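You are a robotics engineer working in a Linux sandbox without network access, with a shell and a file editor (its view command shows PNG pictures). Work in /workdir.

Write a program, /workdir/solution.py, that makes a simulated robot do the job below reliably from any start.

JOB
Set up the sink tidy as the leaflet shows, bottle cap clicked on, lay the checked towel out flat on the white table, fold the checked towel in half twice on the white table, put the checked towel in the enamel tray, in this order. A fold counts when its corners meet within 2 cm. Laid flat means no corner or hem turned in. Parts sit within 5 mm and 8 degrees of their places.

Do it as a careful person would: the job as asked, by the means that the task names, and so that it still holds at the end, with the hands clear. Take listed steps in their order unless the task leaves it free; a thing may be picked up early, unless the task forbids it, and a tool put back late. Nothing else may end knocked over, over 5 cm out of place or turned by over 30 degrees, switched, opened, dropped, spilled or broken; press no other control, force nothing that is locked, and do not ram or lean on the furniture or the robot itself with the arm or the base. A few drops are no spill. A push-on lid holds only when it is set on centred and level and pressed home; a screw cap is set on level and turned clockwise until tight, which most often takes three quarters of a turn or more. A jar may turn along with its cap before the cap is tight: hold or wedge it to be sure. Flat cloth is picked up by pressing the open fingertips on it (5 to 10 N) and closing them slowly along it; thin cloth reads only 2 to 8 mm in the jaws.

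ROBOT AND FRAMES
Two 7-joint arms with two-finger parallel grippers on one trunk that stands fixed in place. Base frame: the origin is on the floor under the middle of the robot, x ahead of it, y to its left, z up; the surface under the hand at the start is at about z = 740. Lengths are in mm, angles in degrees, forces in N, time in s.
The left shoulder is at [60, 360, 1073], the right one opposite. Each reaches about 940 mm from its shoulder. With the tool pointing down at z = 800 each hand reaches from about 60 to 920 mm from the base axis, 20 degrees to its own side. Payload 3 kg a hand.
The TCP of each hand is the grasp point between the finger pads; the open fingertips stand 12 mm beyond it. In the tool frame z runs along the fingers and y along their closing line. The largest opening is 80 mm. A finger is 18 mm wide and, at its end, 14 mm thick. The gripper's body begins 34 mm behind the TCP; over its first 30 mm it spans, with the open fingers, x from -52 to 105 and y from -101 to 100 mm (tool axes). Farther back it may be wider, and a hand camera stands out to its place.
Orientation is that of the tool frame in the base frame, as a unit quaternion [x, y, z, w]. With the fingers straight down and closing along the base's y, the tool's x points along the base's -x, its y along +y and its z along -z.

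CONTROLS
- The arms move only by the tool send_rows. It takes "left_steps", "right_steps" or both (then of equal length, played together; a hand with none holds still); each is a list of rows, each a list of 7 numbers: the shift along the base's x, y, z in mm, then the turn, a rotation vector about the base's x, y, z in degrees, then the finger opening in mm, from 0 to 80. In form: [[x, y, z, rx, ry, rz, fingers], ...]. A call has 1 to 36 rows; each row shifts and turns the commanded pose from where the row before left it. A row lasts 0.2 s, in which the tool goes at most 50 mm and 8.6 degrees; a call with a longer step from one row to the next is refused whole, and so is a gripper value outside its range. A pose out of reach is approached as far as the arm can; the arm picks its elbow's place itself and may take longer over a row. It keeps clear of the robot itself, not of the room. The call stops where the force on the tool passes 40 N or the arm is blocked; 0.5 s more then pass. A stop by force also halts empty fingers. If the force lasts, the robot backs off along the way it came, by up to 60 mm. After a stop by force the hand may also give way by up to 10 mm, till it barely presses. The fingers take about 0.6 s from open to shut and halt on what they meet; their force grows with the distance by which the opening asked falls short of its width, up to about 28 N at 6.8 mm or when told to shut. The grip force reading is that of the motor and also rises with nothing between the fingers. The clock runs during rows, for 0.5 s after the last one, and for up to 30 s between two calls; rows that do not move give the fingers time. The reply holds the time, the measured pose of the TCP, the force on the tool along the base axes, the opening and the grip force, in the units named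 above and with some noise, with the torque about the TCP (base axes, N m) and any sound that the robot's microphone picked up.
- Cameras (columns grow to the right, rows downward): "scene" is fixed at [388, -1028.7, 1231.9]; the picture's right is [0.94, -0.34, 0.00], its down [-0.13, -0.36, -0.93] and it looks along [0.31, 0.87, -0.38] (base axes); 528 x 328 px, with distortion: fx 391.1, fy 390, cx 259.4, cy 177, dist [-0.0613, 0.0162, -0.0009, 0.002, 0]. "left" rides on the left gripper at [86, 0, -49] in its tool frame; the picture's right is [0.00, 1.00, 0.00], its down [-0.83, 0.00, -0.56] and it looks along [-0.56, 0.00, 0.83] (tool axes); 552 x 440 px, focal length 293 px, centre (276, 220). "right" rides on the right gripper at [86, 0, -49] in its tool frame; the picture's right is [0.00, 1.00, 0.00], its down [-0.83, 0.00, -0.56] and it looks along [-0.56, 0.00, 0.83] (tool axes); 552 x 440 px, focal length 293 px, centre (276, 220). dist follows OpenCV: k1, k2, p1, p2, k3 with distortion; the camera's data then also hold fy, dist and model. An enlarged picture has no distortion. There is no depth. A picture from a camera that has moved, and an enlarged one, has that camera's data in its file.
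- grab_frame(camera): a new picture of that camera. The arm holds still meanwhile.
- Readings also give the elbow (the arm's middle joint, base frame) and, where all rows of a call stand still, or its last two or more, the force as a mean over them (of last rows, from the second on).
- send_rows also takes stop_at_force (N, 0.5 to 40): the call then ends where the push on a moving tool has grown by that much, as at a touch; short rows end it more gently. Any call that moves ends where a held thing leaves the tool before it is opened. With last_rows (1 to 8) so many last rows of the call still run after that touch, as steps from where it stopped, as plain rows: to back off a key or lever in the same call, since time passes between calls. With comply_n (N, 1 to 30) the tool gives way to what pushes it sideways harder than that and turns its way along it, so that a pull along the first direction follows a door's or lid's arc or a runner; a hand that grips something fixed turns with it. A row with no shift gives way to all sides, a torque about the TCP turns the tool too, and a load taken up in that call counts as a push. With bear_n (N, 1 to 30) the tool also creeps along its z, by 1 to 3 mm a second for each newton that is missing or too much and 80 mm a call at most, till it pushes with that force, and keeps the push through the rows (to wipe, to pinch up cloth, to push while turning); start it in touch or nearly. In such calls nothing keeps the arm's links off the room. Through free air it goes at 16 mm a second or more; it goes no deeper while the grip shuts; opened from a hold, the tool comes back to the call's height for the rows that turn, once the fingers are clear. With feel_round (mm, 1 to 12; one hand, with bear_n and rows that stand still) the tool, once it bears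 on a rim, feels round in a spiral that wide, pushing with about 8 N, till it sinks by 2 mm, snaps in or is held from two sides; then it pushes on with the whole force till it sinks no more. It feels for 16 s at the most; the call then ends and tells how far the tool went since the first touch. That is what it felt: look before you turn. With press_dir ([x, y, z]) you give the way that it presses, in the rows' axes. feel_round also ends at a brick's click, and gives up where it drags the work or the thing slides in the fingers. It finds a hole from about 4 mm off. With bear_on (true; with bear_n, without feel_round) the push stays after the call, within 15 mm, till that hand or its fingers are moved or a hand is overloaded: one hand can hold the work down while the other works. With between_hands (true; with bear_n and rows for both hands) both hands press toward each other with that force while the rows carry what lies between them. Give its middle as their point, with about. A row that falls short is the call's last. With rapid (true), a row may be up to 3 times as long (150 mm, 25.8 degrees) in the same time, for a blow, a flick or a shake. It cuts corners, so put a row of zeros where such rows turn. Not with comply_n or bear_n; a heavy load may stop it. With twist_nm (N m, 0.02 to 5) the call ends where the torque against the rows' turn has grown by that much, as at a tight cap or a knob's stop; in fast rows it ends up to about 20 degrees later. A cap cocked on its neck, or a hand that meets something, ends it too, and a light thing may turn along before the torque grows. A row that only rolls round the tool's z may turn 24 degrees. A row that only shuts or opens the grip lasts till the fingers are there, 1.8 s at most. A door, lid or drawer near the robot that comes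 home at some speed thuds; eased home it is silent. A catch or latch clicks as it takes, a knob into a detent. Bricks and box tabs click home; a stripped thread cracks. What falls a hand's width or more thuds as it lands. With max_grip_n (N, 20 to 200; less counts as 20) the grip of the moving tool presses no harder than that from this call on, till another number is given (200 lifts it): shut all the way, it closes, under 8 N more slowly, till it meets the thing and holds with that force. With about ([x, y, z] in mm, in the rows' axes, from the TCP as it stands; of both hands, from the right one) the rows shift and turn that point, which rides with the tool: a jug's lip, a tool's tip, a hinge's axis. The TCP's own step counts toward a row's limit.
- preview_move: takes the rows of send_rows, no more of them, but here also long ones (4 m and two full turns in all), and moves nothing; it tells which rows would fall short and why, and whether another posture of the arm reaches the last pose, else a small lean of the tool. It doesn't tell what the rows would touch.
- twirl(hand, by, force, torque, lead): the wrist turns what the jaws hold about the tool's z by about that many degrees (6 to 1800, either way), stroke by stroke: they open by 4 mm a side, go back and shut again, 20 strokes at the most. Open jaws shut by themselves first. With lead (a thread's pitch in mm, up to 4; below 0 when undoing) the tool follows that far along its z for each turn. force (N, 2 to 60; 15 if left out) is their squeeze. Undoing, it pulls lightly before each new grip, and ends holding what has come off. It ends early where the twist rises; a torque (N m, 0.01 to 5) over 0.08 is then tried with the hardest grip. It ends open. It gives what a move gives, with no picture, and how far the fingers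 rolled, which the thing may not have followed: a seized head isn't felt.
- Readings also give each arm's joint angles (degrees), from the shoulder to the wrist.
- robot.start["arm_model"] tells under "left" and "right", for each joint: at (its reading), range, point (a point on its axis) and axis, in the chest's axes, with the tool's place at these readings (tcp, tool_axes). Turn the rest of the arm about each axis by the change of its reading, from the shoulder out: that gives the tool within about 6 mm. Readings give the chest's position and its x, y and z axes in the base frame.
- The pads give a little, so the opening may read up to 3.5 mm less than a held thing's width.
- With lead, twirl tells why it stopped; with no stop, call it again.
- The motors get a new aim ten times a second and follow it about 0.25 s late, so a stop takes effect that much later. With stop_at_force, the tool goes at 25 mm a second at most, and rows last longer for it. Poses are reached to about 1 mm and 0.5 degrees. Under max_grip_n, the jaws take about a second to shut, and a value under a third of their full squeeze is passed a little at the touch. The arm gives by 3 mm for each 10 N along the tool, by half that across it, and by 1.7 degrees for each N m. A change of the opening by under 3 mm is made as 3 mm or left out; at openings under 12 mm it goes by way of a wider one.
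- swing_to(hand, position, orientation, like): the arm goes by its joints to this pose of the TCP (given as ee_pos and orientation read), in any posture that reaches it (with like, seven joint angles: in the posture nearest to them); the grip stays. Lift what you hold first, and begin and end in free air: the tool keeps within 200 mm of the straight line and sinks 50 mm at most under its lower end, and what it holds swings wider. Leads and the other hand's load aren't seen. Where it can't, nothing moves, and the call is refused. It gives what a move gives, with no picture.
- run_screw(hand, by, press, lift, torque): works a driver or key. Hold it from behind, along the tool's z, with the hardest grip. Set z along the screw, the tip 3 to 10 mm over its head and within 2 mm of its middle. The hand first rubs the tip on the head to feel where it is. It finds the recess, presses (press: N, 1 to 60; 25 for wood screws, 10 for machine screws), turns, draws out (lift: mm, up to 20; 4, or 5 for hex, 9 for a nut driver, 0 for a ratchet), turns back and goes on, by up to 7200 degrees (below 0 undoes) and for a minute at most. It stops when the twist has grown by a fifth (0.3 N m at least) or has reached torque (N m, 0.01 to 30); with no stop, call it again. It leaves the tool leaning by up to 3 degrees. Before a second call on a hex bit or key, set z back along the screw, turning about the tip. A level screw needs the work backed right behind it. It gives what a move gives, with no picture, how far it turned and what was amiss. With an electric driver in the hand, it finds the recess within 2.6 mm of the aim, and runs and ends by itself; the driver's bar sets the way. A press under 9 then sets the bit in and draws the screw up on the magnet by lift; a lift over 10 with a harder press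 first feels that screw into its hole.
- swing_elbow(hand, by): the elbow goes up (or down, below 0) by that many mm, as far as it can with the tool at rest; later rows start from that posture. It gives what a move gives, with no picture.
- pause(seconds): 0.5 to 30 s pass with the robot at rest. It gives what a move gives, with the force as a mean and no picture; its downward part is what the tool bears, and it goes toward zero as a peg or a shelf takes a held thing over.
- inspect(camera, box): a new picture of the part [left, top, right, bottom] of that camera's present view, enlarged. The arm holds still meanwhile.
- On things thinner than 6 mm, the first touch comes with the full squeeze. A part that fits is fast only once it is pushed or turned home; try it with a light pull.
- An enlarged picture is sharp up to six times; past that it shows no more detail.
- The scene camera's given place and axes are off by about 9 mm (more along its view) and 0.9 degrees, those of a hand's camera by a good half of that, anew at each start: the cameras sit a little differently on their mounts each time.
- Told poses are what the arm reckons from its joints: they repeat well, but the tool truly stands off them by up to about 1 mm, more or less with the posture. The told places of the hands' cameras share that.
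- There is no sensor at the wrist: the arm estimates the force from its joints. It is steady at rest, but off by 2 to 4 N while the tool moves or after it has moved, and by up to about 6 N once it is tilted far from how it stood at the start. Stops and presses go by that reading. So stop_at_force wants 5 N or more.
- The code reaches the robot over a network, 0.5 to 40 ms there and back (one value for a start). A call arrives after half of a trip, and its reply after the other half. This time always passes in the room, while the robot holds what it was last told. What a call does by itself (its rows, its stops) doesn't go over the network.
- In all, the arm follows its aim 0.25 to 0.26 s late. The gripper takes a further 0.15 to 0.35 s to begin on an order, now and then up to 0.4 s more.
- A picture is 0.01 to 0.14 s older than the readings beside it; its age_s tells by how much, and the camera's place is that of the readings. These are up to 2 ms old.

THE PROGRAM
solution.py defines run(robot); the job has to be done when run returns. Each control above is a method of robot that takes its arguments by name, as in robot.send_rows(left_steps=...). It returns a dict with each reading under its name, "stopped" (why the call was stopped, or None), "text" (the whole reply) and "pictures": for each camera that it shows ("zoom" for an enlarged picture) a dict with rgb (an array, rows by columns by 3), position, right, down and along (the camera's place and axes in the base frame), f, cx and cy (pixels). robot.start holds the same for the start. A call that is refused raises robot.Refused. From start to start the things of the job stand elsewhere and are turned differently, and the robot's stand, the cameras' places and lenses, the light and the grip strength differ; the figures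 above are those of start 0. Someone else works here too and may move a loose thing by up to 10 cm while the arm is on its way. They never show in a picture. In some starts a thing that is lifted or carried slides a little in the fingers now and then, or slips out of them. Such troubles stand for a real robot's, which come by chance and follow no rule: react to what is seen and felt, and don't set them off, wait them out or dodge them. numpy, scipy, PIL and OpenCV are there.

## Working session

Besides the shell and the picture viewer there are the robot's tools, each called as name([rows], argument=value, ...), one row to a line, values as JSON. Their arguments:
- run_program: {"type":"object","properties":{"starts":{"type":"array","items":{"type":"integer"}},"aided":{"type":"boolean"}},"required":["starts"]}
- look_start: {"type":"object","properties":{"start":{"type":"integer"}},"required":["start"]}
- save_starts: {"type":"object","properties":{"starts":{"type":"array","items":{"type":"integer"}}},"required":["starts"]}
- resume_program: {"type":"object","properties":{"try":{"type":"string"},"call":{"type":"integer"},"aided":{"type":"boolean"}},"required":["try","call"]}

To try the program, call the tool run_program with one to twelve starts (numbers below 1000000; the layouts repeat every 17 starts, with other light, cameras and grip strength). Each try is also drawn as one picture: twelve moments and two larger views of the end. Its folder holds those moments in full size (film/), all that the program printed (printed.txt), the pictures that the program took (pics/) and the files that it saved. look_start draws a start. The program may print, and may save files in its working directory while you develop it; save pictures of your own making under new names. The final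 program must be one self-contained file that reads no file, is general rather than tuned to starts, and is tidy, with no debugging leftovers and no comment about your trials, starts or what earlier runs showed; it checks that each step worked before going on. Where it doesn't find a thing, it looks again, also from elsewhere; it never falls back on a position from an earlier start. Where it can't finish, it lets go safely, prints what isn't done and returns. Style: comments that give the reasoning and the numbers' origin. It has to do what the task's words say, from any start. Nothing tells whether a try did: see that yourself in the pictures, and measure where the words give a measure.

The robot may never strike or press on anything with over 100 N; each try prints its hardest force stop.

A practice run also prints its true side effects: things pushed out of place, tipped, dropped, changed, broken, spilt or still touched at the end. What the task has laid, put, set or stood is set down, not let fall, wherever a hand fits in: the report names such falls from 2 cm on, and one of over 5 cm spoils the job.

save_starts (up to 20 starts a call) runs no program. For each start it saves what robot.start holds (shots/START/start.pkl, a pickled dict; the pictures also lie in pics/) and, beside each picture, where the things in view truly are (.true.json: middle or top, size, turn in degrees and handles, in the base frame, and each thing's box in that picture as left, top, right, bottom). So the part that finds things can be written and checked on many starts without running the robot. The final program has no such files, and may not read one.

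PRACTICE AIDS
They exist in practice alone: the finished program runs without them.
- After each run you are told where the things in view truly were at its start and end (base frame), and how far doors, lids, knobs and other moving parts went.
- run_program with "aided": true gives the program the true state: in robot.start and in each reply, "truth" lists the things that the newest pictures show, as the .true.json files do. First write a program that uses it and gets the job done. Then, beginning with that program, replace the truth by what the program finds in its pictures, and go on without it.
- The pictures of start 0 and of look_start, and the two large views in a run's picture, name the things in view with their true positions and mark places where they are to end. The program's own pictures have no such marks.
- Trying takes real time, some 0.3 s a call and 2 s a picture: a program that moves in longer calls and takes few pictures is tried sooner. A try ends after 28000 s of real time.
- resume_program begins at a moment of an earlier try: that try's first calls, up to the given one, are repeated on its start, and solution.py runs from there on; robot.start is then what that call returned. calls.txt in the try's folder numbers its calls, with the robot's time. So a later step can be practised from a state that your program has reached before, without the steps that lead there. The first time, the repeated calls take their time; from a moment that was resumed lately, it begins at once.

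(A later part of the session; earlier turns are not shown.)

View /workdir/tmp/a.png

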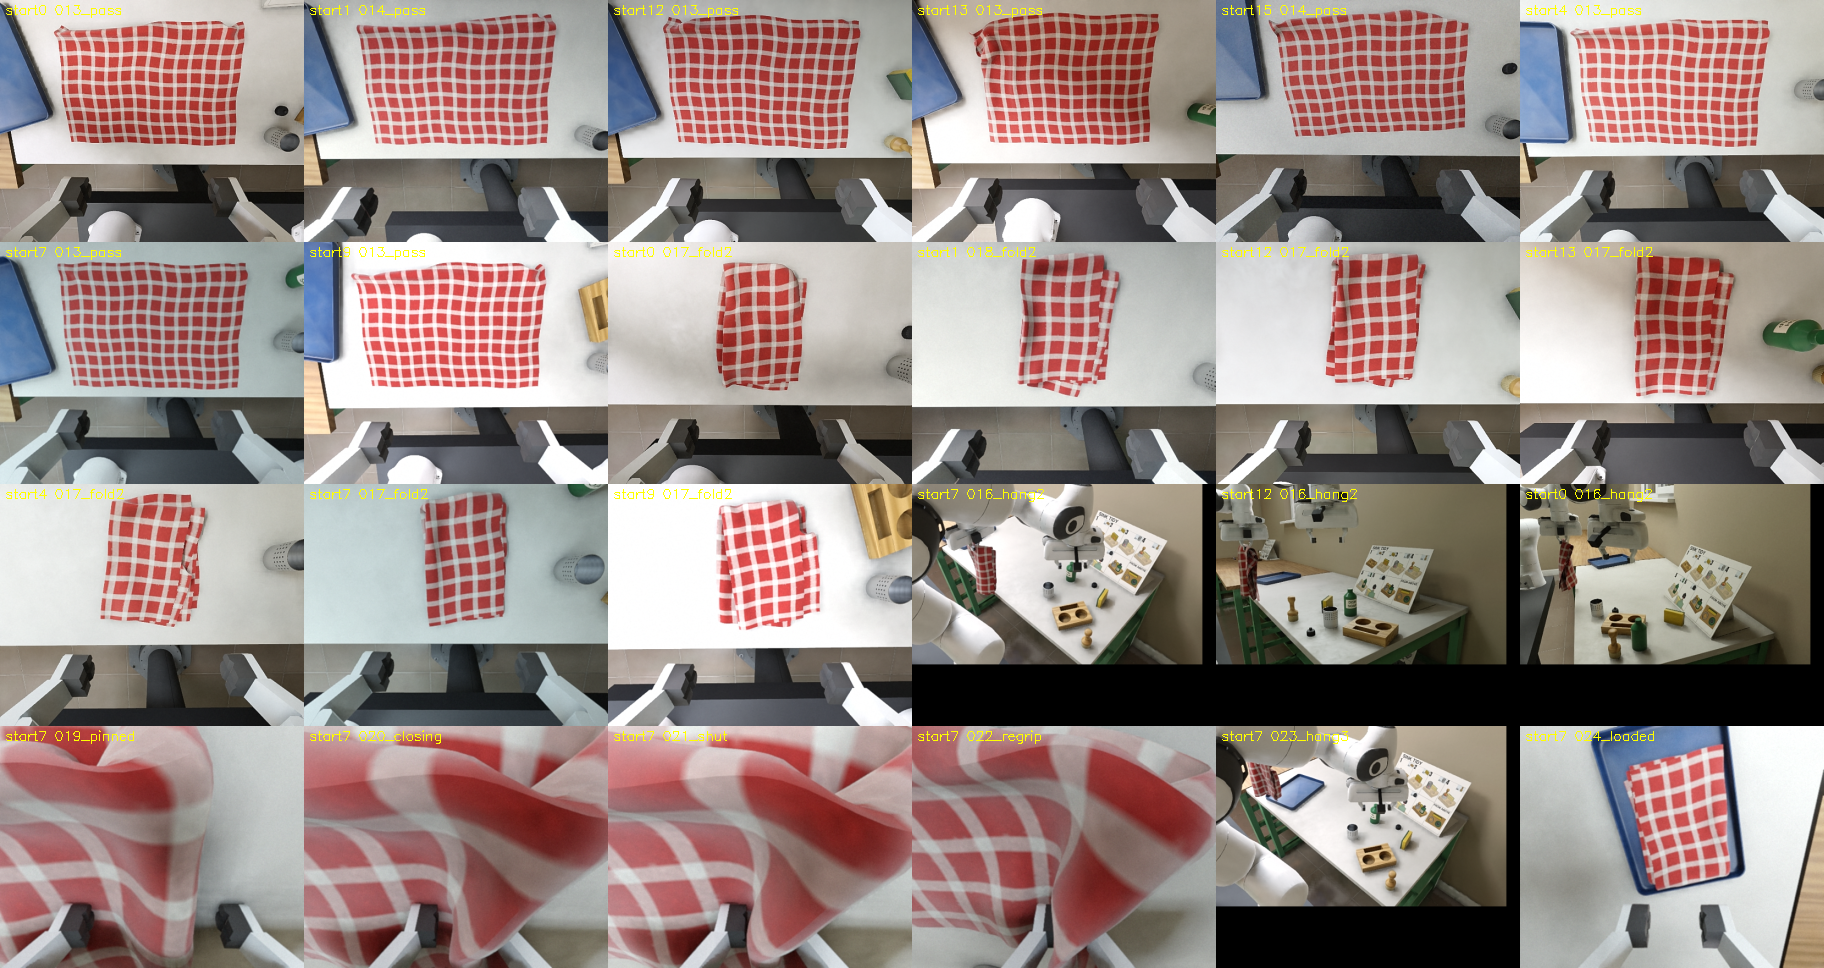

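```bash
cd /workdir; grep -B1 -A6 -m1 STOP runs/030_start13/log.txt | cut -c1-250; grep -B1 -A3 -m1 STOP runs/026_start12/log.txt | cut -c1-250;  grep -E "bear|held" runs/030_start12/log.txt runs/030_start7/log.txt | cut -c1-150
```

```text
   cloth 89046 70 True [195. 500.] -1 [[348.0, -1.0], [522.0, 12.0], [524.0, 493.0], [355.0, 498.0]]
   STOP stopped in row 2 (left hand): the force on the tool passed its limit at 40 N (the readings [[442.0, 239.0, 755.0, -188.0, 0.0, -0.0]]
   STOP stopped in row 2 (left hand): the force on the tool passed its limit at 40 N (the readings [[443.0, 239.0, 754.0, -188.0, 0.0, -0.0]]
   STOP stopped in row 1 (left hand): the force on the tool passed its limit at 40 N (the readings [[443.0, 239.0, 754.0, -188.0, 0.0, -0.0]]
   STOP stopped in row 2 (left hand): the force on the tool passed its limit at 40 N (the readings [[444.0, 239.0, 754.0, -188.0, 0.0, -0.0]]
   bear [[2.6], [26.6]] [np.float64(751.7)] [[0.41, 0.39, 0.08]]
   held centre [2.3]
  [219] towel hang2 [[246, 9, 790], [257, 27, 753], [239, 4, 756], [230, 36, 737]] 1024.0 0.08
   cloth 176929 140 True [358. 525.] -1 [[390.0, -73.0], [736.0, -64.0], [745.0, 434.0], [405.0, 433.0]]
   STOP stopped in row 2 (left hand): the force on the tool passed its limit at 40 N (the readings [[432.0, 423.0, 754.0, -91.0, 0.0, 0.0]]
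   STOP stopped in row 2 (left hand): the force on the tool passed its limit at 40 N (the readings [[432.0, 423.0, 754.0, -91.0, 0.0, 0.0]]
   bear [[3.7, 0.3], [10.7, 0.3]] [np.float64(753.7), np.float64(752.9)] [[0.07, 0.26, 0.05], [0.08, 0.03, 0.01]]
   held corner [2.3, 0.0]
runs/030_start12/log.txt:   bear [[6.5, 7.3], [7.0, 7.2]] [np.float64(749.7), np.float64(751.6)] [[-0.04, 0.16, 0.11], [0.07, 0.08, -0.01]]
runs/030_start12/log.txt:   held corner [2.4, 2.4]
runs/030_start12/log.txt:   bear [[2.6, 3.8], [3.8, 4.3]] [np.float64(752.5), np.float64(752.1)] [[0.12, 0.02, 0.08], [-0.06, 0.03, 0.05]]
runs/030_start12/log.txt:   bear [[8.0, 9.2], [10.2, 9.1]] [np.float64(749.2), np.float64(750.0)] [[-0.01, 0.16, 0.05], [0.01, 0.16, 0.0]]
runs/030_start12/log.txt:   held middle1 [2.4, 2.3]
runs/030_start12/log.txt:   bear [[13.0], [23.4]] [np.float64(753.7)] [[0.18, 0.22, -0.05]]
runs/030_start12/log.txt:   held centre [3.2]
runs/030_start12/log.txt:   bear [[6.5], [9.0]] [np.float64(750.1)] [[0.07, 0.25, 0.0]]
runs/030_start7/log.txt:   bear [[4.7, 5.5], [6.7, 7.3]] [np.float64(751.9), np.float64(751.6)] [[-0.17, -0.04, 0.01], [0.12, 0.08, -0.07]]
runs/030_start7/log.txt:   held corner [2.2, 2.4]
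runs/030_start7/log.txt:   bear [[1.3, 2.0], [3.6, 3.8]] [np.float64(751.1), np.float64(752.0)] [[0.07, 0.18, 0.04], [-0.1, -0.3, 0.0]]
runs/030_start7/log.txt:   bear [[7.5, 9.5], [9.5, 9.4]] [np.float64(753.7), np.float64(750.7)] [[0.05, 0.16, 0.14], [0.03, -0.03, 0.17]]
runs/030_start7/log.txt:   held middle1 [2.4, 2.4]
runs/030_start7/log.txt:   bear [[14.3], [25.8]] [np.float64(752.4)] [[-0.31, 0.11, 0.07]]
runs/030_start7/log.txt:   held centre [3.5]
runs/030_start7/log.txt:   bear [[9.3], [12.1]] [np.float64(753.9)] [[0.08, -0.25, 0.32]]
```

```bash
cd /workdir; ls; ls src dev runs | head -150; wc -l src/*.py dev/*.py
```

```text
__pycache__
dev
pics
runs
shots
solution.py
src
start0
tmp
dev:
base.py
clear.py
e1.py
e2.py
e3.py
e4.py
e5.py
e6.py
e7.py
e8.py
e9.py
f1.py
f2.py
f3.py
f4.py
g1.py
h0.py
h1.py
h2.py
h3.py
k0.py
k1.py
k2.py
k3.py
last.sh
layouts.py
lib.py
mk.sh
mont.py
p1.py
pk.py
r.py
res.sh

runs:
002_start1
003_start0
004_start0
005_start3
006_start3
007_start3
008_start3
009_start3
010_start6
011_start6
012_start6
013_start10
013_start13
013_start9
014_start0
014_start1
014_start10
014_start13
014_start3
014_start6
014_start9
015_start0
015_start12
015_start13
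015_start16
015_start5
015_start6
015_start7
015_start9
016_start13
017_start0
017_start10
017_start13
017_start14
017_start2
017_start5
018_start0
019_start1
019_start11
019_start12
019_start13
019_start15
019_start16
019_start3
019_start4
019_start6
019_start7
019_start8
019_start9
020_start1
020_start12
020_start13
020_start15
020_start4
020_start7
021_start1
021_start12
021_start13
021_start15
021_start4
021_start7
022_start0
022_start1
022_start12
022_start13
022_start15
022_start3
022_start4
022_start7
023_start1
023_start12
023_start13
023_start15
023_start4
023_start7
024_start0
024_start12
024_start13
024_start15
024_start4
024_start6
024_start7
024_start9
025_start0
025_start1
025_start12
025_start13
025_start15
025_start4
025_start7
025_start9
026_start0
026_start1
026_start12
026_start13
026_start15
026_start4
026_start7
026_start9
027_start13
028_start13
029_start13
030_start0
030_start1
030_start12
030_start13
030_start15
030_start4
030_start7
030_start9

src:
a_head.py
b_rig.py
    44 src/a_head.py
   113 src/b_rig.py
   122 src/c1_shapes.py
   126 src/c2_view.py
    70 src/c4_cloth.py
    44 src/d_plan.py
    27 src/z_dbg.py
   115 dev/base.py
    18 dev/clear.py
    18 dev/e1.py
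    25 dev/e2.py
    47 dev/e3.py
    46 dev/e4.py
    13 dev/e5.py
    11 dev/e6.py
    49 dev/e7.py
    55 dev/e8.py
    22 dev/e9.py
    46 dev/f1.py
    91 dev/f2.py
    89 dev/f3.py
    12 dev/f4.py
   212 dev/g1.py
    93 dev/h0.py
   142 dev/h1.py
   180 dev/h2.py
   194 dev/h3.py
    74 dev/k0.py
    90 dev/k1.py
    56 dev/k2.py
   113 dev/k3.py
    44 dev/layouts.py
    43 dev/lib.py
    17 dev/mont.py
    28 dev/p1.py
    11 dev/pk.py
     3 dev/r.py
  2503 total
```

```bash
cd /workdir; cat src/a_head.py src/b_rig.py src/d_plan.py src/z_dbg.py
```

```text
import cv2
import numpy as np
from scipy import ndimage
from scipy.optimize import least_squares
from scipy.spatial.transform import Rotation

TABLE = 740.0
HANDS = ('left', 'right')
SHOULDER = {'left': np.array([60.0, 360.0]), 'right': np.array([60.0, -360.0])}
SHOULDER_HEIGHT = 1073.0
FINGERS_DOWN = Rotation.from_quat([0, 1, 0, 0])
CAMERA_AT = np.array([86.0, 0.0, -49.0])
CAMERA_AXES = np.array([[0, 1, 0], [-0.8255, 0, -0.5644], [-0.5644, 0, 0.8255]]).T  # right, down, along


class GiveUp(Exception):
    """A step could not be done."""


def heading(degrees):
    return np.array([np.cos(np.radians(degrees)), np.sin(np.radians(degrees))])


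def bearing(vector):
    return np.degrees(np.arctan2(vector[1], vector[0]))


def wrap(angle, middle=0.0, period=360.0):
    """The angle, changed by whole periods to lie nearest to middle."""
    return (angle - middle + period / 2) % period - period / 2 + middle


def unit(vector):
    return vector / np.linalg.norm(vector)


def pose(xy, z, yaw, pitch=0.0, roll=0.0):
    return np.array([xy[0], xy[1], z, yaw, pitch, roll], float)


def attitude(at):
    return Rotation.from_euler('ZYX', at[3:], degrees=True) * FINGERS_DOWN


class Rig:
    """The robot, with the newest readings and the pose each hand was last told."""

    def __init__(self, robot):
        self.robot = robot
        self.state = dict(robot.start)
        self.aim = {hand: self.measured(hand) for hand in HANDS}
        self.grip = {hand: min(80.0, self.width(hand)) for hand in HANDS}

    def call(self, name, **arguments):
        reply = getattr(self.robot, name)(**arguments)
        self.state.update(reply)
        return reply

    def measured(self, hand):
        at = np.array(self.state[hand + '_ee_pos'], float)
        turn = Rotation.from_quat(self.state[hand + '_orientation']) * FINGERS_DOWN.inv()
        yaw, pitch, roll = turn.as_euler('ZYX', degrees=True)
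        return pose(at, at[2], wrap(yaw, middle_yaw(hand, at)), pitch, roll)

    def force(self, hand):
        return np.array(self.state[hand + '_wrist_force'], float)

    def width(self, hand):
        return self.state[hand + '_grip_width']

    def rows(self, legs):
        """Rows along straight legs; a leg is a dict of goals by hand, with its step in mm a row."""
        hands = [hand for hand in HANDS if any(hand in leg for leg in legs)]
        at = {hand: self.aim[hand] for hand in hands}
        rows = {hand: [] for hand in hands}
        for leg in legs:
            way = {hand: leg.get(hand, at[hand]) - at[hand] for hand in hands}
            count = max(max(np.linalg.norm(w[:3]) / leg.get('step', 45), np.abs(w[3:]).sum() / 8.2, 1)
                        for w in way.values())
            count = int(np.ceil(count))
            for hand in hands:
                for _ in range(count):
                    goal = at[hand] + way[hand] / count
                    turn = (attitude(goal) * attitude(at[hand]).inv()).as_rotvec(degrees=True)
                    rows[hand].append([float(v) for v in (*(goal - at[hand])[:3], *turn, self.grip[hand])])
                    at[hand] = goal
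        for hand in hands:  # the arm follows late, and is to be at rest when the call returns
            rows[hand].append([0.0] * 6 + [self.grip[hand]])
        return rows, at

    def move(self, *legs, **options):
        """Runs the legs; returns why the motion was stopped, or None."""
        rows, goals = self.rows(legs)
        stopped = None
        for first in range(0, len(next(iter(rows.values()))), 36):
            steps = {hand + '_steps': rows[hand][first:first + 36] for hand in rows}
            reply = self.call('send_rows', **steps, **options)
            stopped = reply['stopped']
            if 'short' in reply['text']: log('   SHORT', np.round(goals[hand_ := list(goals)[-1]]).tolist(), [l[:10] + l[62:150] for l in reply['text'].split('\n') if 'short' in l])
            if stopped:
                if 'as was asked' not in stopped: log('   STOP', stopped[:90], np.round([self.measured(h) for h in goals]).tolist())
                break
        for hand, goal in goals.items():
            reached = np.linalg.norm(self.measured(hand)[:3] - goal[:3]) < 6
            self.aim[hand] = goal if reached and not stopped else self.measured(hand)
        return stopped

    def go(self, hand, goal, step=45, **options):
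        return self.move({hand: goal, 'step': step}, **options)

    def shift(self, hands, by, step=45, **options):
        leg = {hand: self.aim[hand] + np.r_[by, 0, 0, 0] for hand in hands}
        return self.move({**leg, 'step': step}, **options)

    def unwind(self, hand):
        """Long runs of rows let the elbow drift sideways, toward the joints' stops; this sets it upright."""
        at = self.aim[hand]
        joints, upright = np.array(self.state[hand + '_joint angles']), upright_joints(hand, at)
        if np.abs(joints - upright)[[0, 2]].max() > 22:
            try:
                self.call('swing_to', hand=hand, position=at[:3].tolist(), orientation=attitude(at).as_quat().tolist(),
                          like=upright.tolist())
            except self.robot.Refused as e:
                log('   unwind refused', hand, str(e)[:200])

    def jaws(self, hands, openings, **options):
        """One row for each opening, with the hands at rest."""
        steps = {hand + '_steps': [[0.0] * 6 + [float(w)] for w in openings] for hand in hands}
        self.grip.update({hand: float(openings[-1]) for hand in hands})
        return self.call('send_rows', **steps, **options)['stopped']


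def middle_yaw(hand, xy):
    """The yaw at the middle of the last joint's range (-209 to 119 degrees)."""
    return bearing(xy[:2] - SHOULDER[hand]) + (45 if hand == 'right' else -45)


def wrist_of(hand, at):
    """The wrist from the shoulder. By the arm model it lies 210 mm behind the TCP and 88 mm to the near side."""
    axis = attitude(at).apply([0, 0, 1])
    arm = at[:3] - 210 * axis - np.r_[SHOULDER[hand], SHOULDER_HEIGHT]
    return arm - 88 * unit(arm - (arm @ axis) * axis)


def upright_joints(hand, at):
    """Roughly the joint angles for a pose with the elbow on top; the links are 327 and 393 mm long."""
    wrist = wrist_of(hand, at)
    span = np.clip(np.linalg.norm(wrist), 220, 715)
    shoulder = (np.degrees(np.arccos(wrist[2] / np.linalg.norm(wrist)))
                - np.degrees(np.arccos((327 ** 2 + span ** 2 - 393 ** 2) / (2 * 327 * span))) - 14.6)
    elbow = 26.8 + np.degrees(np.arccos((span ** 2 - 327 ** 2 - 393 ** 2) / (2 * 327 * 393)))
    lean = at[4] * np.cos(np.radians(at[3] - bearing(wrist)))
    mirror = 1 if hand == 'right' else -1
    return np.array([mirror * bearing(wrist), shoulder, 0, elbow, 0, 180 - shoulder - elbow + lean,
                     mirror * (bearing(wrist) - at[3])])


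def hand_points(opening):
    """Points on the lower side of the fingers, the body, the camera and the wrist, in the tool frame."""
    half = opening / 2
    return np.vstack([
        grid([-9, 0, 9], [-half - 14, -half, half, half + 14], [12]),
        grid([-10, 10], [-half - 26, half + 26], [-14]),
        grid(np.linspace(-42, 36, 7), np.linspace(-101, 101, 17), [-34]),
        grid([-52, 36], np.linspace(-104, 104, 9), [-64, -110]),
        grid(np.linspace(48, 105, 6), [-20, 0, 20], [-34, -64]),
        *[np.c_[62 * circle(12), np.full(12, z)] for z in (-150, -200, -250)]])


def clearance(poses, points, things):
    """The least distance of tool-frame points from the things, for each of the poses."""
    poses = np.atleast_2d(poses)
    turned = (Rotation.from_euler('ZYX', poses[:, 3:], degrees=True) * FINGERS_DOWN).as_matrix()
    placed = np.einsum('nij,pj->npi', turned, points) + poses[:, None, :3]
    return np.min([placed[..., 2].min(axis=1) * 0 + 999] + [distance_to(name, place, placed).min(axis=1) for name, place in things.items()], axis=0)


def in_reach(hand, at):
    """The elbow must be neither stretched nor folded up, and the last joint off its stops."""
    return 250 < np.linalg.norm(wrist_of(hand, at)) < 704 and abs(at[3] - middle_yaw(hand, at)) < 160


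def leaned(hand, at):
    """The pose, with the fingers tipped toward or away from the shoulder as far as reaching it takes."""
    turn = heading(bearing(at[:2] - SHOULDER[hand]) - at[3])
    for lean in sorted(range(-40, 41, 4), key=abs):
        tipped = at + np.r_[0, 0, 0, 0, -lean * turn[0], lean * turn[1]]
        if in_reach(hand, tipped):
            return tipped
    return at


def viewpoint(hand, target, distance, yaw, pitches, things):
    """A pose whose camera has the target in the middle of the part of its picture that is above the fingers."""
    sight = CAMERA_AT + distance * CAMERA_AXES @ unit(np.array([0, -0.22, 1]))
    for pitch in pitches:
        at = pose((0, 0), 0, yaw, pitch)
        at[:3] = target - attitude(at).apply(sight)
        if in_reach(hand, at) and clearance(at, hand_points(80), things)[0] > 18:
            return at
    return None
import pickle
def log(*a):
    with open('log.txt', 'a') as f: print(*a, file=f)
class Dbg:
    n = 0
def snap(rig, cam, name=''):
    rep = rig.call('grab_frame', camera=cam)
    Dbg.n += 1
    if name: pickle.dump({'pic': rep['pictures'][cam], 'truth': rep.get('truth'), 'state': {k: v for k, v in rig.state.items() if k not in ('pictures', 'arm_model')}}, open(f'{Dbg.n:03d}_{name}.pkl', 'wb'))
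    return rep['pictures'][cam]
TRUTH = {}
def truth(rig):
    TRUTH.update({t['name']: t for t in rig.state.get('truth') or []})
    return TRUTH
def tw(rig, tag=''):
    t = truth(rig)['checked towel']
    log(f"  [{rig.state['time_s']:.0f}] towel {tag}", np.array(t['own_corners']).astype(int).tolist(), t['top_z'], t['lies_open'])
    return np.array(t['own_corners'])
def say(rig, tag, hands=HANDS):
    log(f"[{rig.state['time_s']:.0f}] {tag}:", '; '.join(f"{h[0]} p={rig.measured(h)[:3].round(1).tolist()} F={rig.force(h).tolist()} w={rig.width(h)}" for h in hands))
def rect(c, s, yaw):
    u, v = heading(yaw), heading(yaw + 90)
    return np.array([np.array(c[:2]) + i * s[0] / 2 * u + j * s[1] / 2 * v for i, j in ((-1, -1), (1, -1), (1, 1), (-1, 1))])
def near_far(c):
    c = c[:, :2]; o = np.argsort(c[:, 0]); n = c[o[:2]]; f = c[o[2:]]
    n = n[np.argsort(n[:, 1])]; f = f[np.argsort(f[:, 1])]
    return n[0], f[0], f[1], n[1]
```

```bash
cd /workdir; cat dev/k0.py dev/k3.py
```

```text
def bear(rig, spots, force, layers=1):
    """spots: hand -> pose; goes down and presses"""
    hands = list(spots)
    at = lambda z: {h: np.r_[spots[h][:2], z, spots[h][3:]] for h in hands}
    rig.move(at(820), {**at(795), 'step': 13})
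    zero = {h: rig.force(h)[2] for h in hands}
    rig.move({**at(754 + 2 * layers), 'step': 11})
    done = set(); hist = []
    for k in range(14):
        lack = {h: force - (rig.force(h)[2] - zero[h]) for h in hands}; hist.append([round(float(force - v), 1) for h, v in lack.items()])
        done |= {h for h in hands if lack[h] < 0.5}
        if len(done) == len(hands): break
        rig.move({h: rig.aim[h] - np.r_[0, 0, np.clip((lack[h] + 0.5) / 3.8, 0.6, 2.5), 0, 0, 0] for h in hands if h not in done})
    log('   bear', hist[-2:], [round(rig.aim[h][2], 1) for h in hands], [rig.state[h + '_torque'] for h in hands])
    return {h: rig.aim[h][2] for h in hands}
def approach(rig, spots, opening):
    rig.grip.update({h: opening for h in spots})
    if 'right' in spots: rig.go('right', leaned('right', np.r_[spots['right'][:2], 980, spots['right'][3:]])); rig.unwind('right')
    else: rig.go('right', pose((480, -380), 1060, 45))
    rig.move({h: np.r_[rig.aim[h][:2], max(rig.aim[h][2], 940), rig.aim[h][3:]] for h in spots}, {h: leaned(h, np.r_[g[:2], 940, g[3:]]) for h, g in spots.items()})
    for h in spots: rig.unwind(h)
def take(rig, spots, opening, force, tag, layers=1, inward=None):
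    approach(rig, spots, opening); hands = list(spots)
    for k in range(3):
        z = bear(rig, spots, force, layers)
        rig.jaws(hands, [0], max_grip_n=20)
        rig.move({**{h: rig.aim[h] + [0, 0, 20, 0, 0, 0] for h in hands}, 'step': 10}, max_grip_n=200)
        log('   held', tag, [rig.width(h) for h in hands])
        miss = [h for h in hands if rig.width(h) <= 0.9]
        if not miss: return z
        print('miss', tag, end='; ')
        rig.shift(hands, (0, 0, -16), 9); rig.jaws(hands, [opening])
        for h in miss: spots[h][:2] += 7 * unit(inward - spots[h][:2])
        rig.shift(hands, (0, 0, 60))
    raise GiveUp('miss ' + tag)
def up(rig, hands): rig.shift(hands, (0, 0, 30), 15); rig.shift(hands, (0, 0, 150))
def to_z(rig, z, gap, step=4): rig.move({**{h: np.r_[rig.aim[h][:2], z[h] + gap, rig.aim[h][3:]] for h in z}, 'step': step})
def overview(rig, xy, name, height=2, distance=470):
    rig.grip.update(left=80, right=80)
    rig.go('left', pose((440, 620), 1020, -45))
    rig.unwind('right'); goal = viewpoint('right', np.r_[xy, TABLE], distance, 180, (22, 14, 30, 6), {}); rig.go('right', goal)
    if np.abs(rig.aim['right'] - goal).max() > 5:
        rig.call('swing_to', hand='right', position=goal[:3].tolist(), orientation=attitude(goal).as_quat().tolist(), like=upright_joints('right', goal).tolist()); rig.aim['right'] = goal
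    for h in HANDS: rig.unwind(h)
    c = Cloth(see(rig, 'right', name), height); t = tw(rig, name)
    log('   cloth', c.area, c.checks, c.whole, c.size.round(), round(c.turn), [c.corner(*s).tolist() for s in ((-1, -1), (1, -1), (1, 1), (-1, 1))])
    return c, t
def state(c): t = TRUTH['checked towel']; return f"{t['lies_open']} z{t['top_z']:.0f} a{c.area // 1000} n{c.checks}"
def spread4(t): return round(max(np.linalg.norm(a - b) for a in t for b in t))
def slide(rig, to):
    t = W['tray']; p = t[:2] + 116 * heading(t[3]); h = 'left'; rig.grip[h] = 24
    travel(rig, h, pose(p, 900, t[3] + 90)); rig.unwind(h)
    rig.move({h: pose(p, 800, t[3] + 90)}, {h: pose(p, 766, t[3] + 90), 'step': 17})
    rig.jaws([h], [0]); rig.shift([h], (*(to - t[:2]), 0), 22)
    rig.jaws([h], [24]); rig.shift([h], (0, 0, 200)); see(rig, h, ''); log('   tray', W['tray'], to, t[3])
def pair(xy, z, half, turn, step, roll=0, pitch=0):
    d = half * heading(turn)
    return {'left': leaned('left', pose(xy + d, z, turn - 180, pitch, -roll)), 'right': leaned('right', pose(xy - d, z, turn, pitch, roll)), 'step': step}
SIDES = (('left', 1), ('right', -1))
def rel(t, b): return ((t - t.mean(0))[:, :2] @ np.c_[heading(b), heading(b + 90)]).round().astype(int).tolist()
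def smooth(rig, c, end, way, wide=5, inset=13):
    G = {h: leaned(h, pose(c.corner(end, side) - inset * end * c.ahead - 14 * side * c.left, 750, 0 if end > 0 else -side * 90)) for h, side in SIDES}
    approach(rig, G, 0); bear(rig, G, 4)
    rig.move({**{h: rig.aim[h] + np.r_[way * end * c.ahead + side * wide * c.left, 0, 0, 0, 0] for h, side in SIDES}, 'step': 8})
    up(rig, HANDS)
def sides(t): return [round(np.linalg.norm(t[i] - t[i - 1])) for i in range(4)]
TIDYX = [501, 646, 609, 547, 568, 578, 513, 502, 617, 607, 581, 556, 569, 422, 651, 461, 671]
def begin(robot):
    rig = Rig(robot); truth(rig)
    rig.move({'left': pose((540, 380), 1120, 0, 20), 'right': pose((520, -340), 1120, 0, 20)})
    see(rig, 'right', ''); see(rig, 'left', '')
    rig.move({'left': pose((660, 260), 1100, 0, 12), 'right': pose((680, -340), 1100, 0, 12)})
    see(rig, 'right', ''); see(rig, 'left', '')
    return rig, TIDYX.index(int(W['tidy'][0]))
def end_spots(c, end, flap): return {h: pose(c.spot_along(c.corner(end, side) - end * flap * c.ahead, side * c.left, 40), 750, c.turn - side * 90) for h, side in SIDES}
def draw_near(rig, c):
    G = end_spots(c, 1, 26)
    need = next(d for d in range(0, 300, 5) if all(in_reach(h, G[h] - [d - 12, 0, 0, 0, 0, 0]) for h in G))
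    if need <= 12: return False
    p = (c.corner(-1, 1) + c.corner(-1, -1)) / 2 + 60 * c.ahead; h = 'right'
    approach(rig, {h: pose(p, 760, c.turn)}, 70)
    rig.move({h: pose(p, 810, c.turn)}, {h: pose(p, 760, c.turn), 'step': 15}); rig.jaws([h], [0], max_grip_n=20)
    rig.move({h: pose(p - [need + 5, 0], 766, c.turn), 'step': 15}); print('near', need, rig.width(h), end=' '); rig.jaws([h], [60], max_grip_n=200); up(rig, [h])
    return True
def spread(rig, c, end, hem, yc, V, front):
    G = end_spots(c, end, V['flap'])
    z = take(rig, G, 40, 7, 'corner', 1, c.middle)
    half = max(170, np.linalg.norm(G['left'][:2] - G['right'][:2]) / 2 - 10)
    two = lambda x, z, step: pair(np.array([x, yc]), z, half, 90, step)
    rig.shift(HANDS, (-20 * end, 0, 50), 20)
    first, stop = front - 15, hem - 46
    if rig.move(two(560, 1120, 30)): raise GiveUp('lift')
    half = max(205, half - 10)
    if rig.move(two(560, 1120, 12), stop_at_force=10): raise GiveUp('stretch')
    pull = lambda: (rig.force('right')[1] - rig.force('left')[1]) / 2
    hist = []
    for half in range(max(220, int(half)), 256, 5):
        if rig.move(two(560, 1120, 5)): raise GiveUp('stretch2')
        hist.append(round(float(pull()), 1))
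        if hist[-1] - min(hist) > 3: break
    log('   stretch', half, hist); half -= 4
    if min(rig.width(h) for h in HANDS) < 0.9: raise GiveUp('lost')
    rig.move(two(first, 1110, 25), two(first, 1030, 20), two(stop - 100, 825, 22), two(stop - 30, 775, 12), two(stop, 750 + V['gap'], 8))
    snap(rig, 'left', 'held')
    rig.jaws(HANDS, [V['open']], max_grip_n=20); snap(rig, 'left', 'opened')
    if V['pull']: rig.shift(HANDS, (V['pull'], 0, 4), 8)
    up(rig, HANDS)
def peek(rig, tag, b):
    snap(rig, 'scene', tag); t = tw(rig, tag); print(tag, rel(t, b), end=' '); return t
def fold1(rig, c, front, near, yc, V):
    l, r = (c.corner(1, 1) + c.corner(-1, 1)) / 2, (c.corner(1, -1) + c.corner(-1, -1)) / 2
    v = unit(l - r); a = bearing(v); l, r = c.spot_along(l, v, 50), c.spot_along(r, -v, 50)
    half = np.linalg.norm(l - r) / 2; m = (l + r) / 2
    z = take(rig, {'left': pose(l, 870, a - 180), 'right': pose(r, 870, a)}, 50, 9, 'middle1', 1, m)
    row = lambda x, z, step: pair(np.array([x, yc]), z, half, 90, step)
    rig.move(pair(m, 830, half, a, 15), pair(m, 950, half, a, 20), row(front - 25, 950, 20))
    rig.move(row(front - 25, 880, 15), row(front + 80, 850, 15), row(near + 125, 790, 15), row(near + 165, 768, 8))
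    to_z(rig, z, 12); rig.jaws(HANDS, [24]); rig.shift(HANDS, (18, 0, 4), 8); up(rig, HANDS)
def lay(rig, edge, hem, way, floor, top, tag):
    """wipes the hanging towel over an edge (a point, at height top) and lays it along way, the hems ending hem mm beyond the edge"""
    h = 'left'; b = bearing(way) - 90
    at = lambda s, z, step: {h: leaned(h, pose(edge + s * way, z, b)), 'step': step}
    rig.move(at(-30, top + 280, 20)); rig.unwind(h); peek(rig, 'hang' + tag, b)
    rig.move(at(-30, top + 205, 15), at(90, top + 160, 15), at(hem + 190, floor + 55, 15), at(hem + 230, floor + 32, 8))
    rig.jaws([h], [30]); rig.shift([h], (*(V['push'] * way), 4), 8); up(rig, [h])
def fold2(rig, c, t, front, y, V):
    h = 'left'; t = t[:, :2]; o = np.argsort(t[:, 1]); src, dst = t[o[:2]].mean(0), t[o[2:]].mean(0)
    v = unit(dst - src); u = np.array([v[1], -v[0]]); a = bearing(u)
    p = (src + dst) / 2 + V['across'] * u
    take(rig, {h: pose(p, 870, a - 180 + V['yaw'])}, 80, 17, 'centre', 2, p + 10 * u)
    rig.move({h: np.r_[p, 830, rig.aim[h][3:]], 'step': 15}, {h: np.r_[p, 1020, rig.aim[h][3:]], 'step': 20})
    lay(rig, np.array([front, y]), 45, heading(0), TABLE, TABLE, '2')
def regrip(rig, c, kind):
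    h = 'left'; u = c.ahead; p = c.middle + 125 * u; p = p + c.edge(p, u) * u
    def close(wide, drift):
        n = int(wide // 5); steps = [[*(drift * wide / 2 / n * u), 0, 0, 0, 0, wide * (1 - k / n)] for k in range(1, n + 1)]
        half = n * 2 // 3
        rig.call('send_rows', left_steps=[[float(x) for x in r] for r in steps[:half]]); snap(rig, h, 'closing')
        rig.call('send_rows', left_steps=[[float(x) for x in r] for r in steps[half:]] + [[0.0] * 7] * 3); rig.aim[h][:2] += drift * wide / 2 * u; rig.grip[h] = 0
    if kind == 'A':
        G = {h: pose(p - 14 * u, 870, c.turn - 180)}; take(rig, G, 80, 24, 'tube', 4, c.middle); rig.aim[h][3] = c.turn - 180; return 90
    inner, wide, drift, force = kind
    G = {h: pose(p - (inner - wide / 2) * u, 870, c.turn - 90, 0, -2.5)}
    approach(rig, G, wide); bear(rig, G, force, 4); snap(rig, h, 'pinned'); close(wide, drift); snap(rig, h, 'shut')
    rig.shift([h], (0, 0, 30), 10); snap(rig, h, 'regrip'); return 0
def towel(rig):
    front = TRUTH['white table']['top'][0] - 365; near = np.clip(380, front + 35, front + 60)
    left = max([rect(W['tidy'], (156, 110), W['tidy'][3])[:, 1].max()] + [W[k][1] + 30 for k in SEAT])
    yc = max(left + 345, 100)
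    home = W['tray'].copy()
    rig.go('left', pose((480, 420), 1080, 0))
    views = orbit(rig, 'right', W['tidy'][:3] + [0, 0, 32], 240, 4, ''); fit('tidy', W['tidy'], views, others('tidy'), (0, 1, 3), (16, 9, 4, 2.5, 2, 2), MOUNT['right'])
    rig.go('right', pose((480, -380), 1060, 45))
    right = rect(home, (235, 320), home[3])[:, 1].min(); need = yc + 290 - right
    if need > 0: slide(rig, home[:2] + [0, need])
    c, t = overview(rig, np.array(TRUTH['checked towel']['corners']).mean(0)[:2], 'pleated')
    mid = np.array([near + 177, yc])
    if draw_near(rig, c): c, t = overview(rig, c.middle - [60, 0], 'pleated')
    spread(rig, c, 1, near + 354, yc, V, front)
    c, t = overview(rig, mid, 'pass'); print('pass', state(c), sides(t), len(c.squares), end='; ')
    if c.area < 177000 or V['smooth']:
        smooth(rig, c, 1, 25, 8); c, t = overview(rig, c.middle + [20, 0], 'drag'); print('drag', state(c), sides(t), end='; ')
    if c.area < 165000: return
    fold1(rig, c, front, near + 15, yc, V)
    c, t = overview(rig, np.array([near + 100, yc]), 'fold1', 3); print('\nFOLD1', (t[1] - t[0])[:2].astype(int), (t[2] - t[3])[:2].astype(int), state(c))
    if c.area < 70000 or c.size[1] < 480: return
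    y = max(right - 150, left + 150)
    fold2(rig, c, t, front, y, V)
    c, t = overview(rig, np.array([front + 175, y]), 'fold2', 6, 360); print('FOLD2', V['yaw'], spread4(t), rel(t, -90), state(c))
    if spread4(t) > 60: return
    rig.go('right', pose((480, -380), 1060, 45))
    if need > 0: slide(rig, home[:2])
    turned = regrip(rig, c, V['regrip']); print('regrip', V['regrip'], rig.width('left'), end=' ')
    h = 'left'; rig.move({h: np.r_[rig.aim[h][:2] - 110 * c.ahead, 960, rig.aim[h][3], 0, 0], 'step': 18}, {h: np.r_[rig.aim[h][:2] - 150 * c.ahead, 1046, rig.aim[h][3], 0, 0], 'step': 18})
    t = W['tray']; way = heading(t[3] + 90)
    lay(rig, t[:2] - 158 * way, 25, way, TABLE + 4, TABLE + 26, '3')
    rig.go(h, viewpoint(h, t[:3], 340, 0, (20, 12, 4), {})); c = Cloth(see(rig, h, 'loaded'), 8); b = t[3]; t = tw(rig, 'loaded'); print('LOADED', spread4(t), rel(t, b), state(c))
ORDER = [1, 4, 7, 12, 13, 15, 0, 9]
V = dict(flap=26, across=86, gap=24, open=70, push=40)
def run(robot):
    try:
        rig, s = begin(robot); k = ORDER.index(s)
        V['pull'] = (-25, -15)[k % 2]; V['smooth'] = k % 4 < 2
        V['yaw'] = (0, -3, -6, -10)[k // 2]
        V['regrip'] = ((45, 66, -1, 8), (55, 66, 1, 10), (60, 76, 0, 10), (35, 56, -1, 8))[k % 4]
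        towel(rig)
    except GiveUp as e: print('GAVE UP', e)
```

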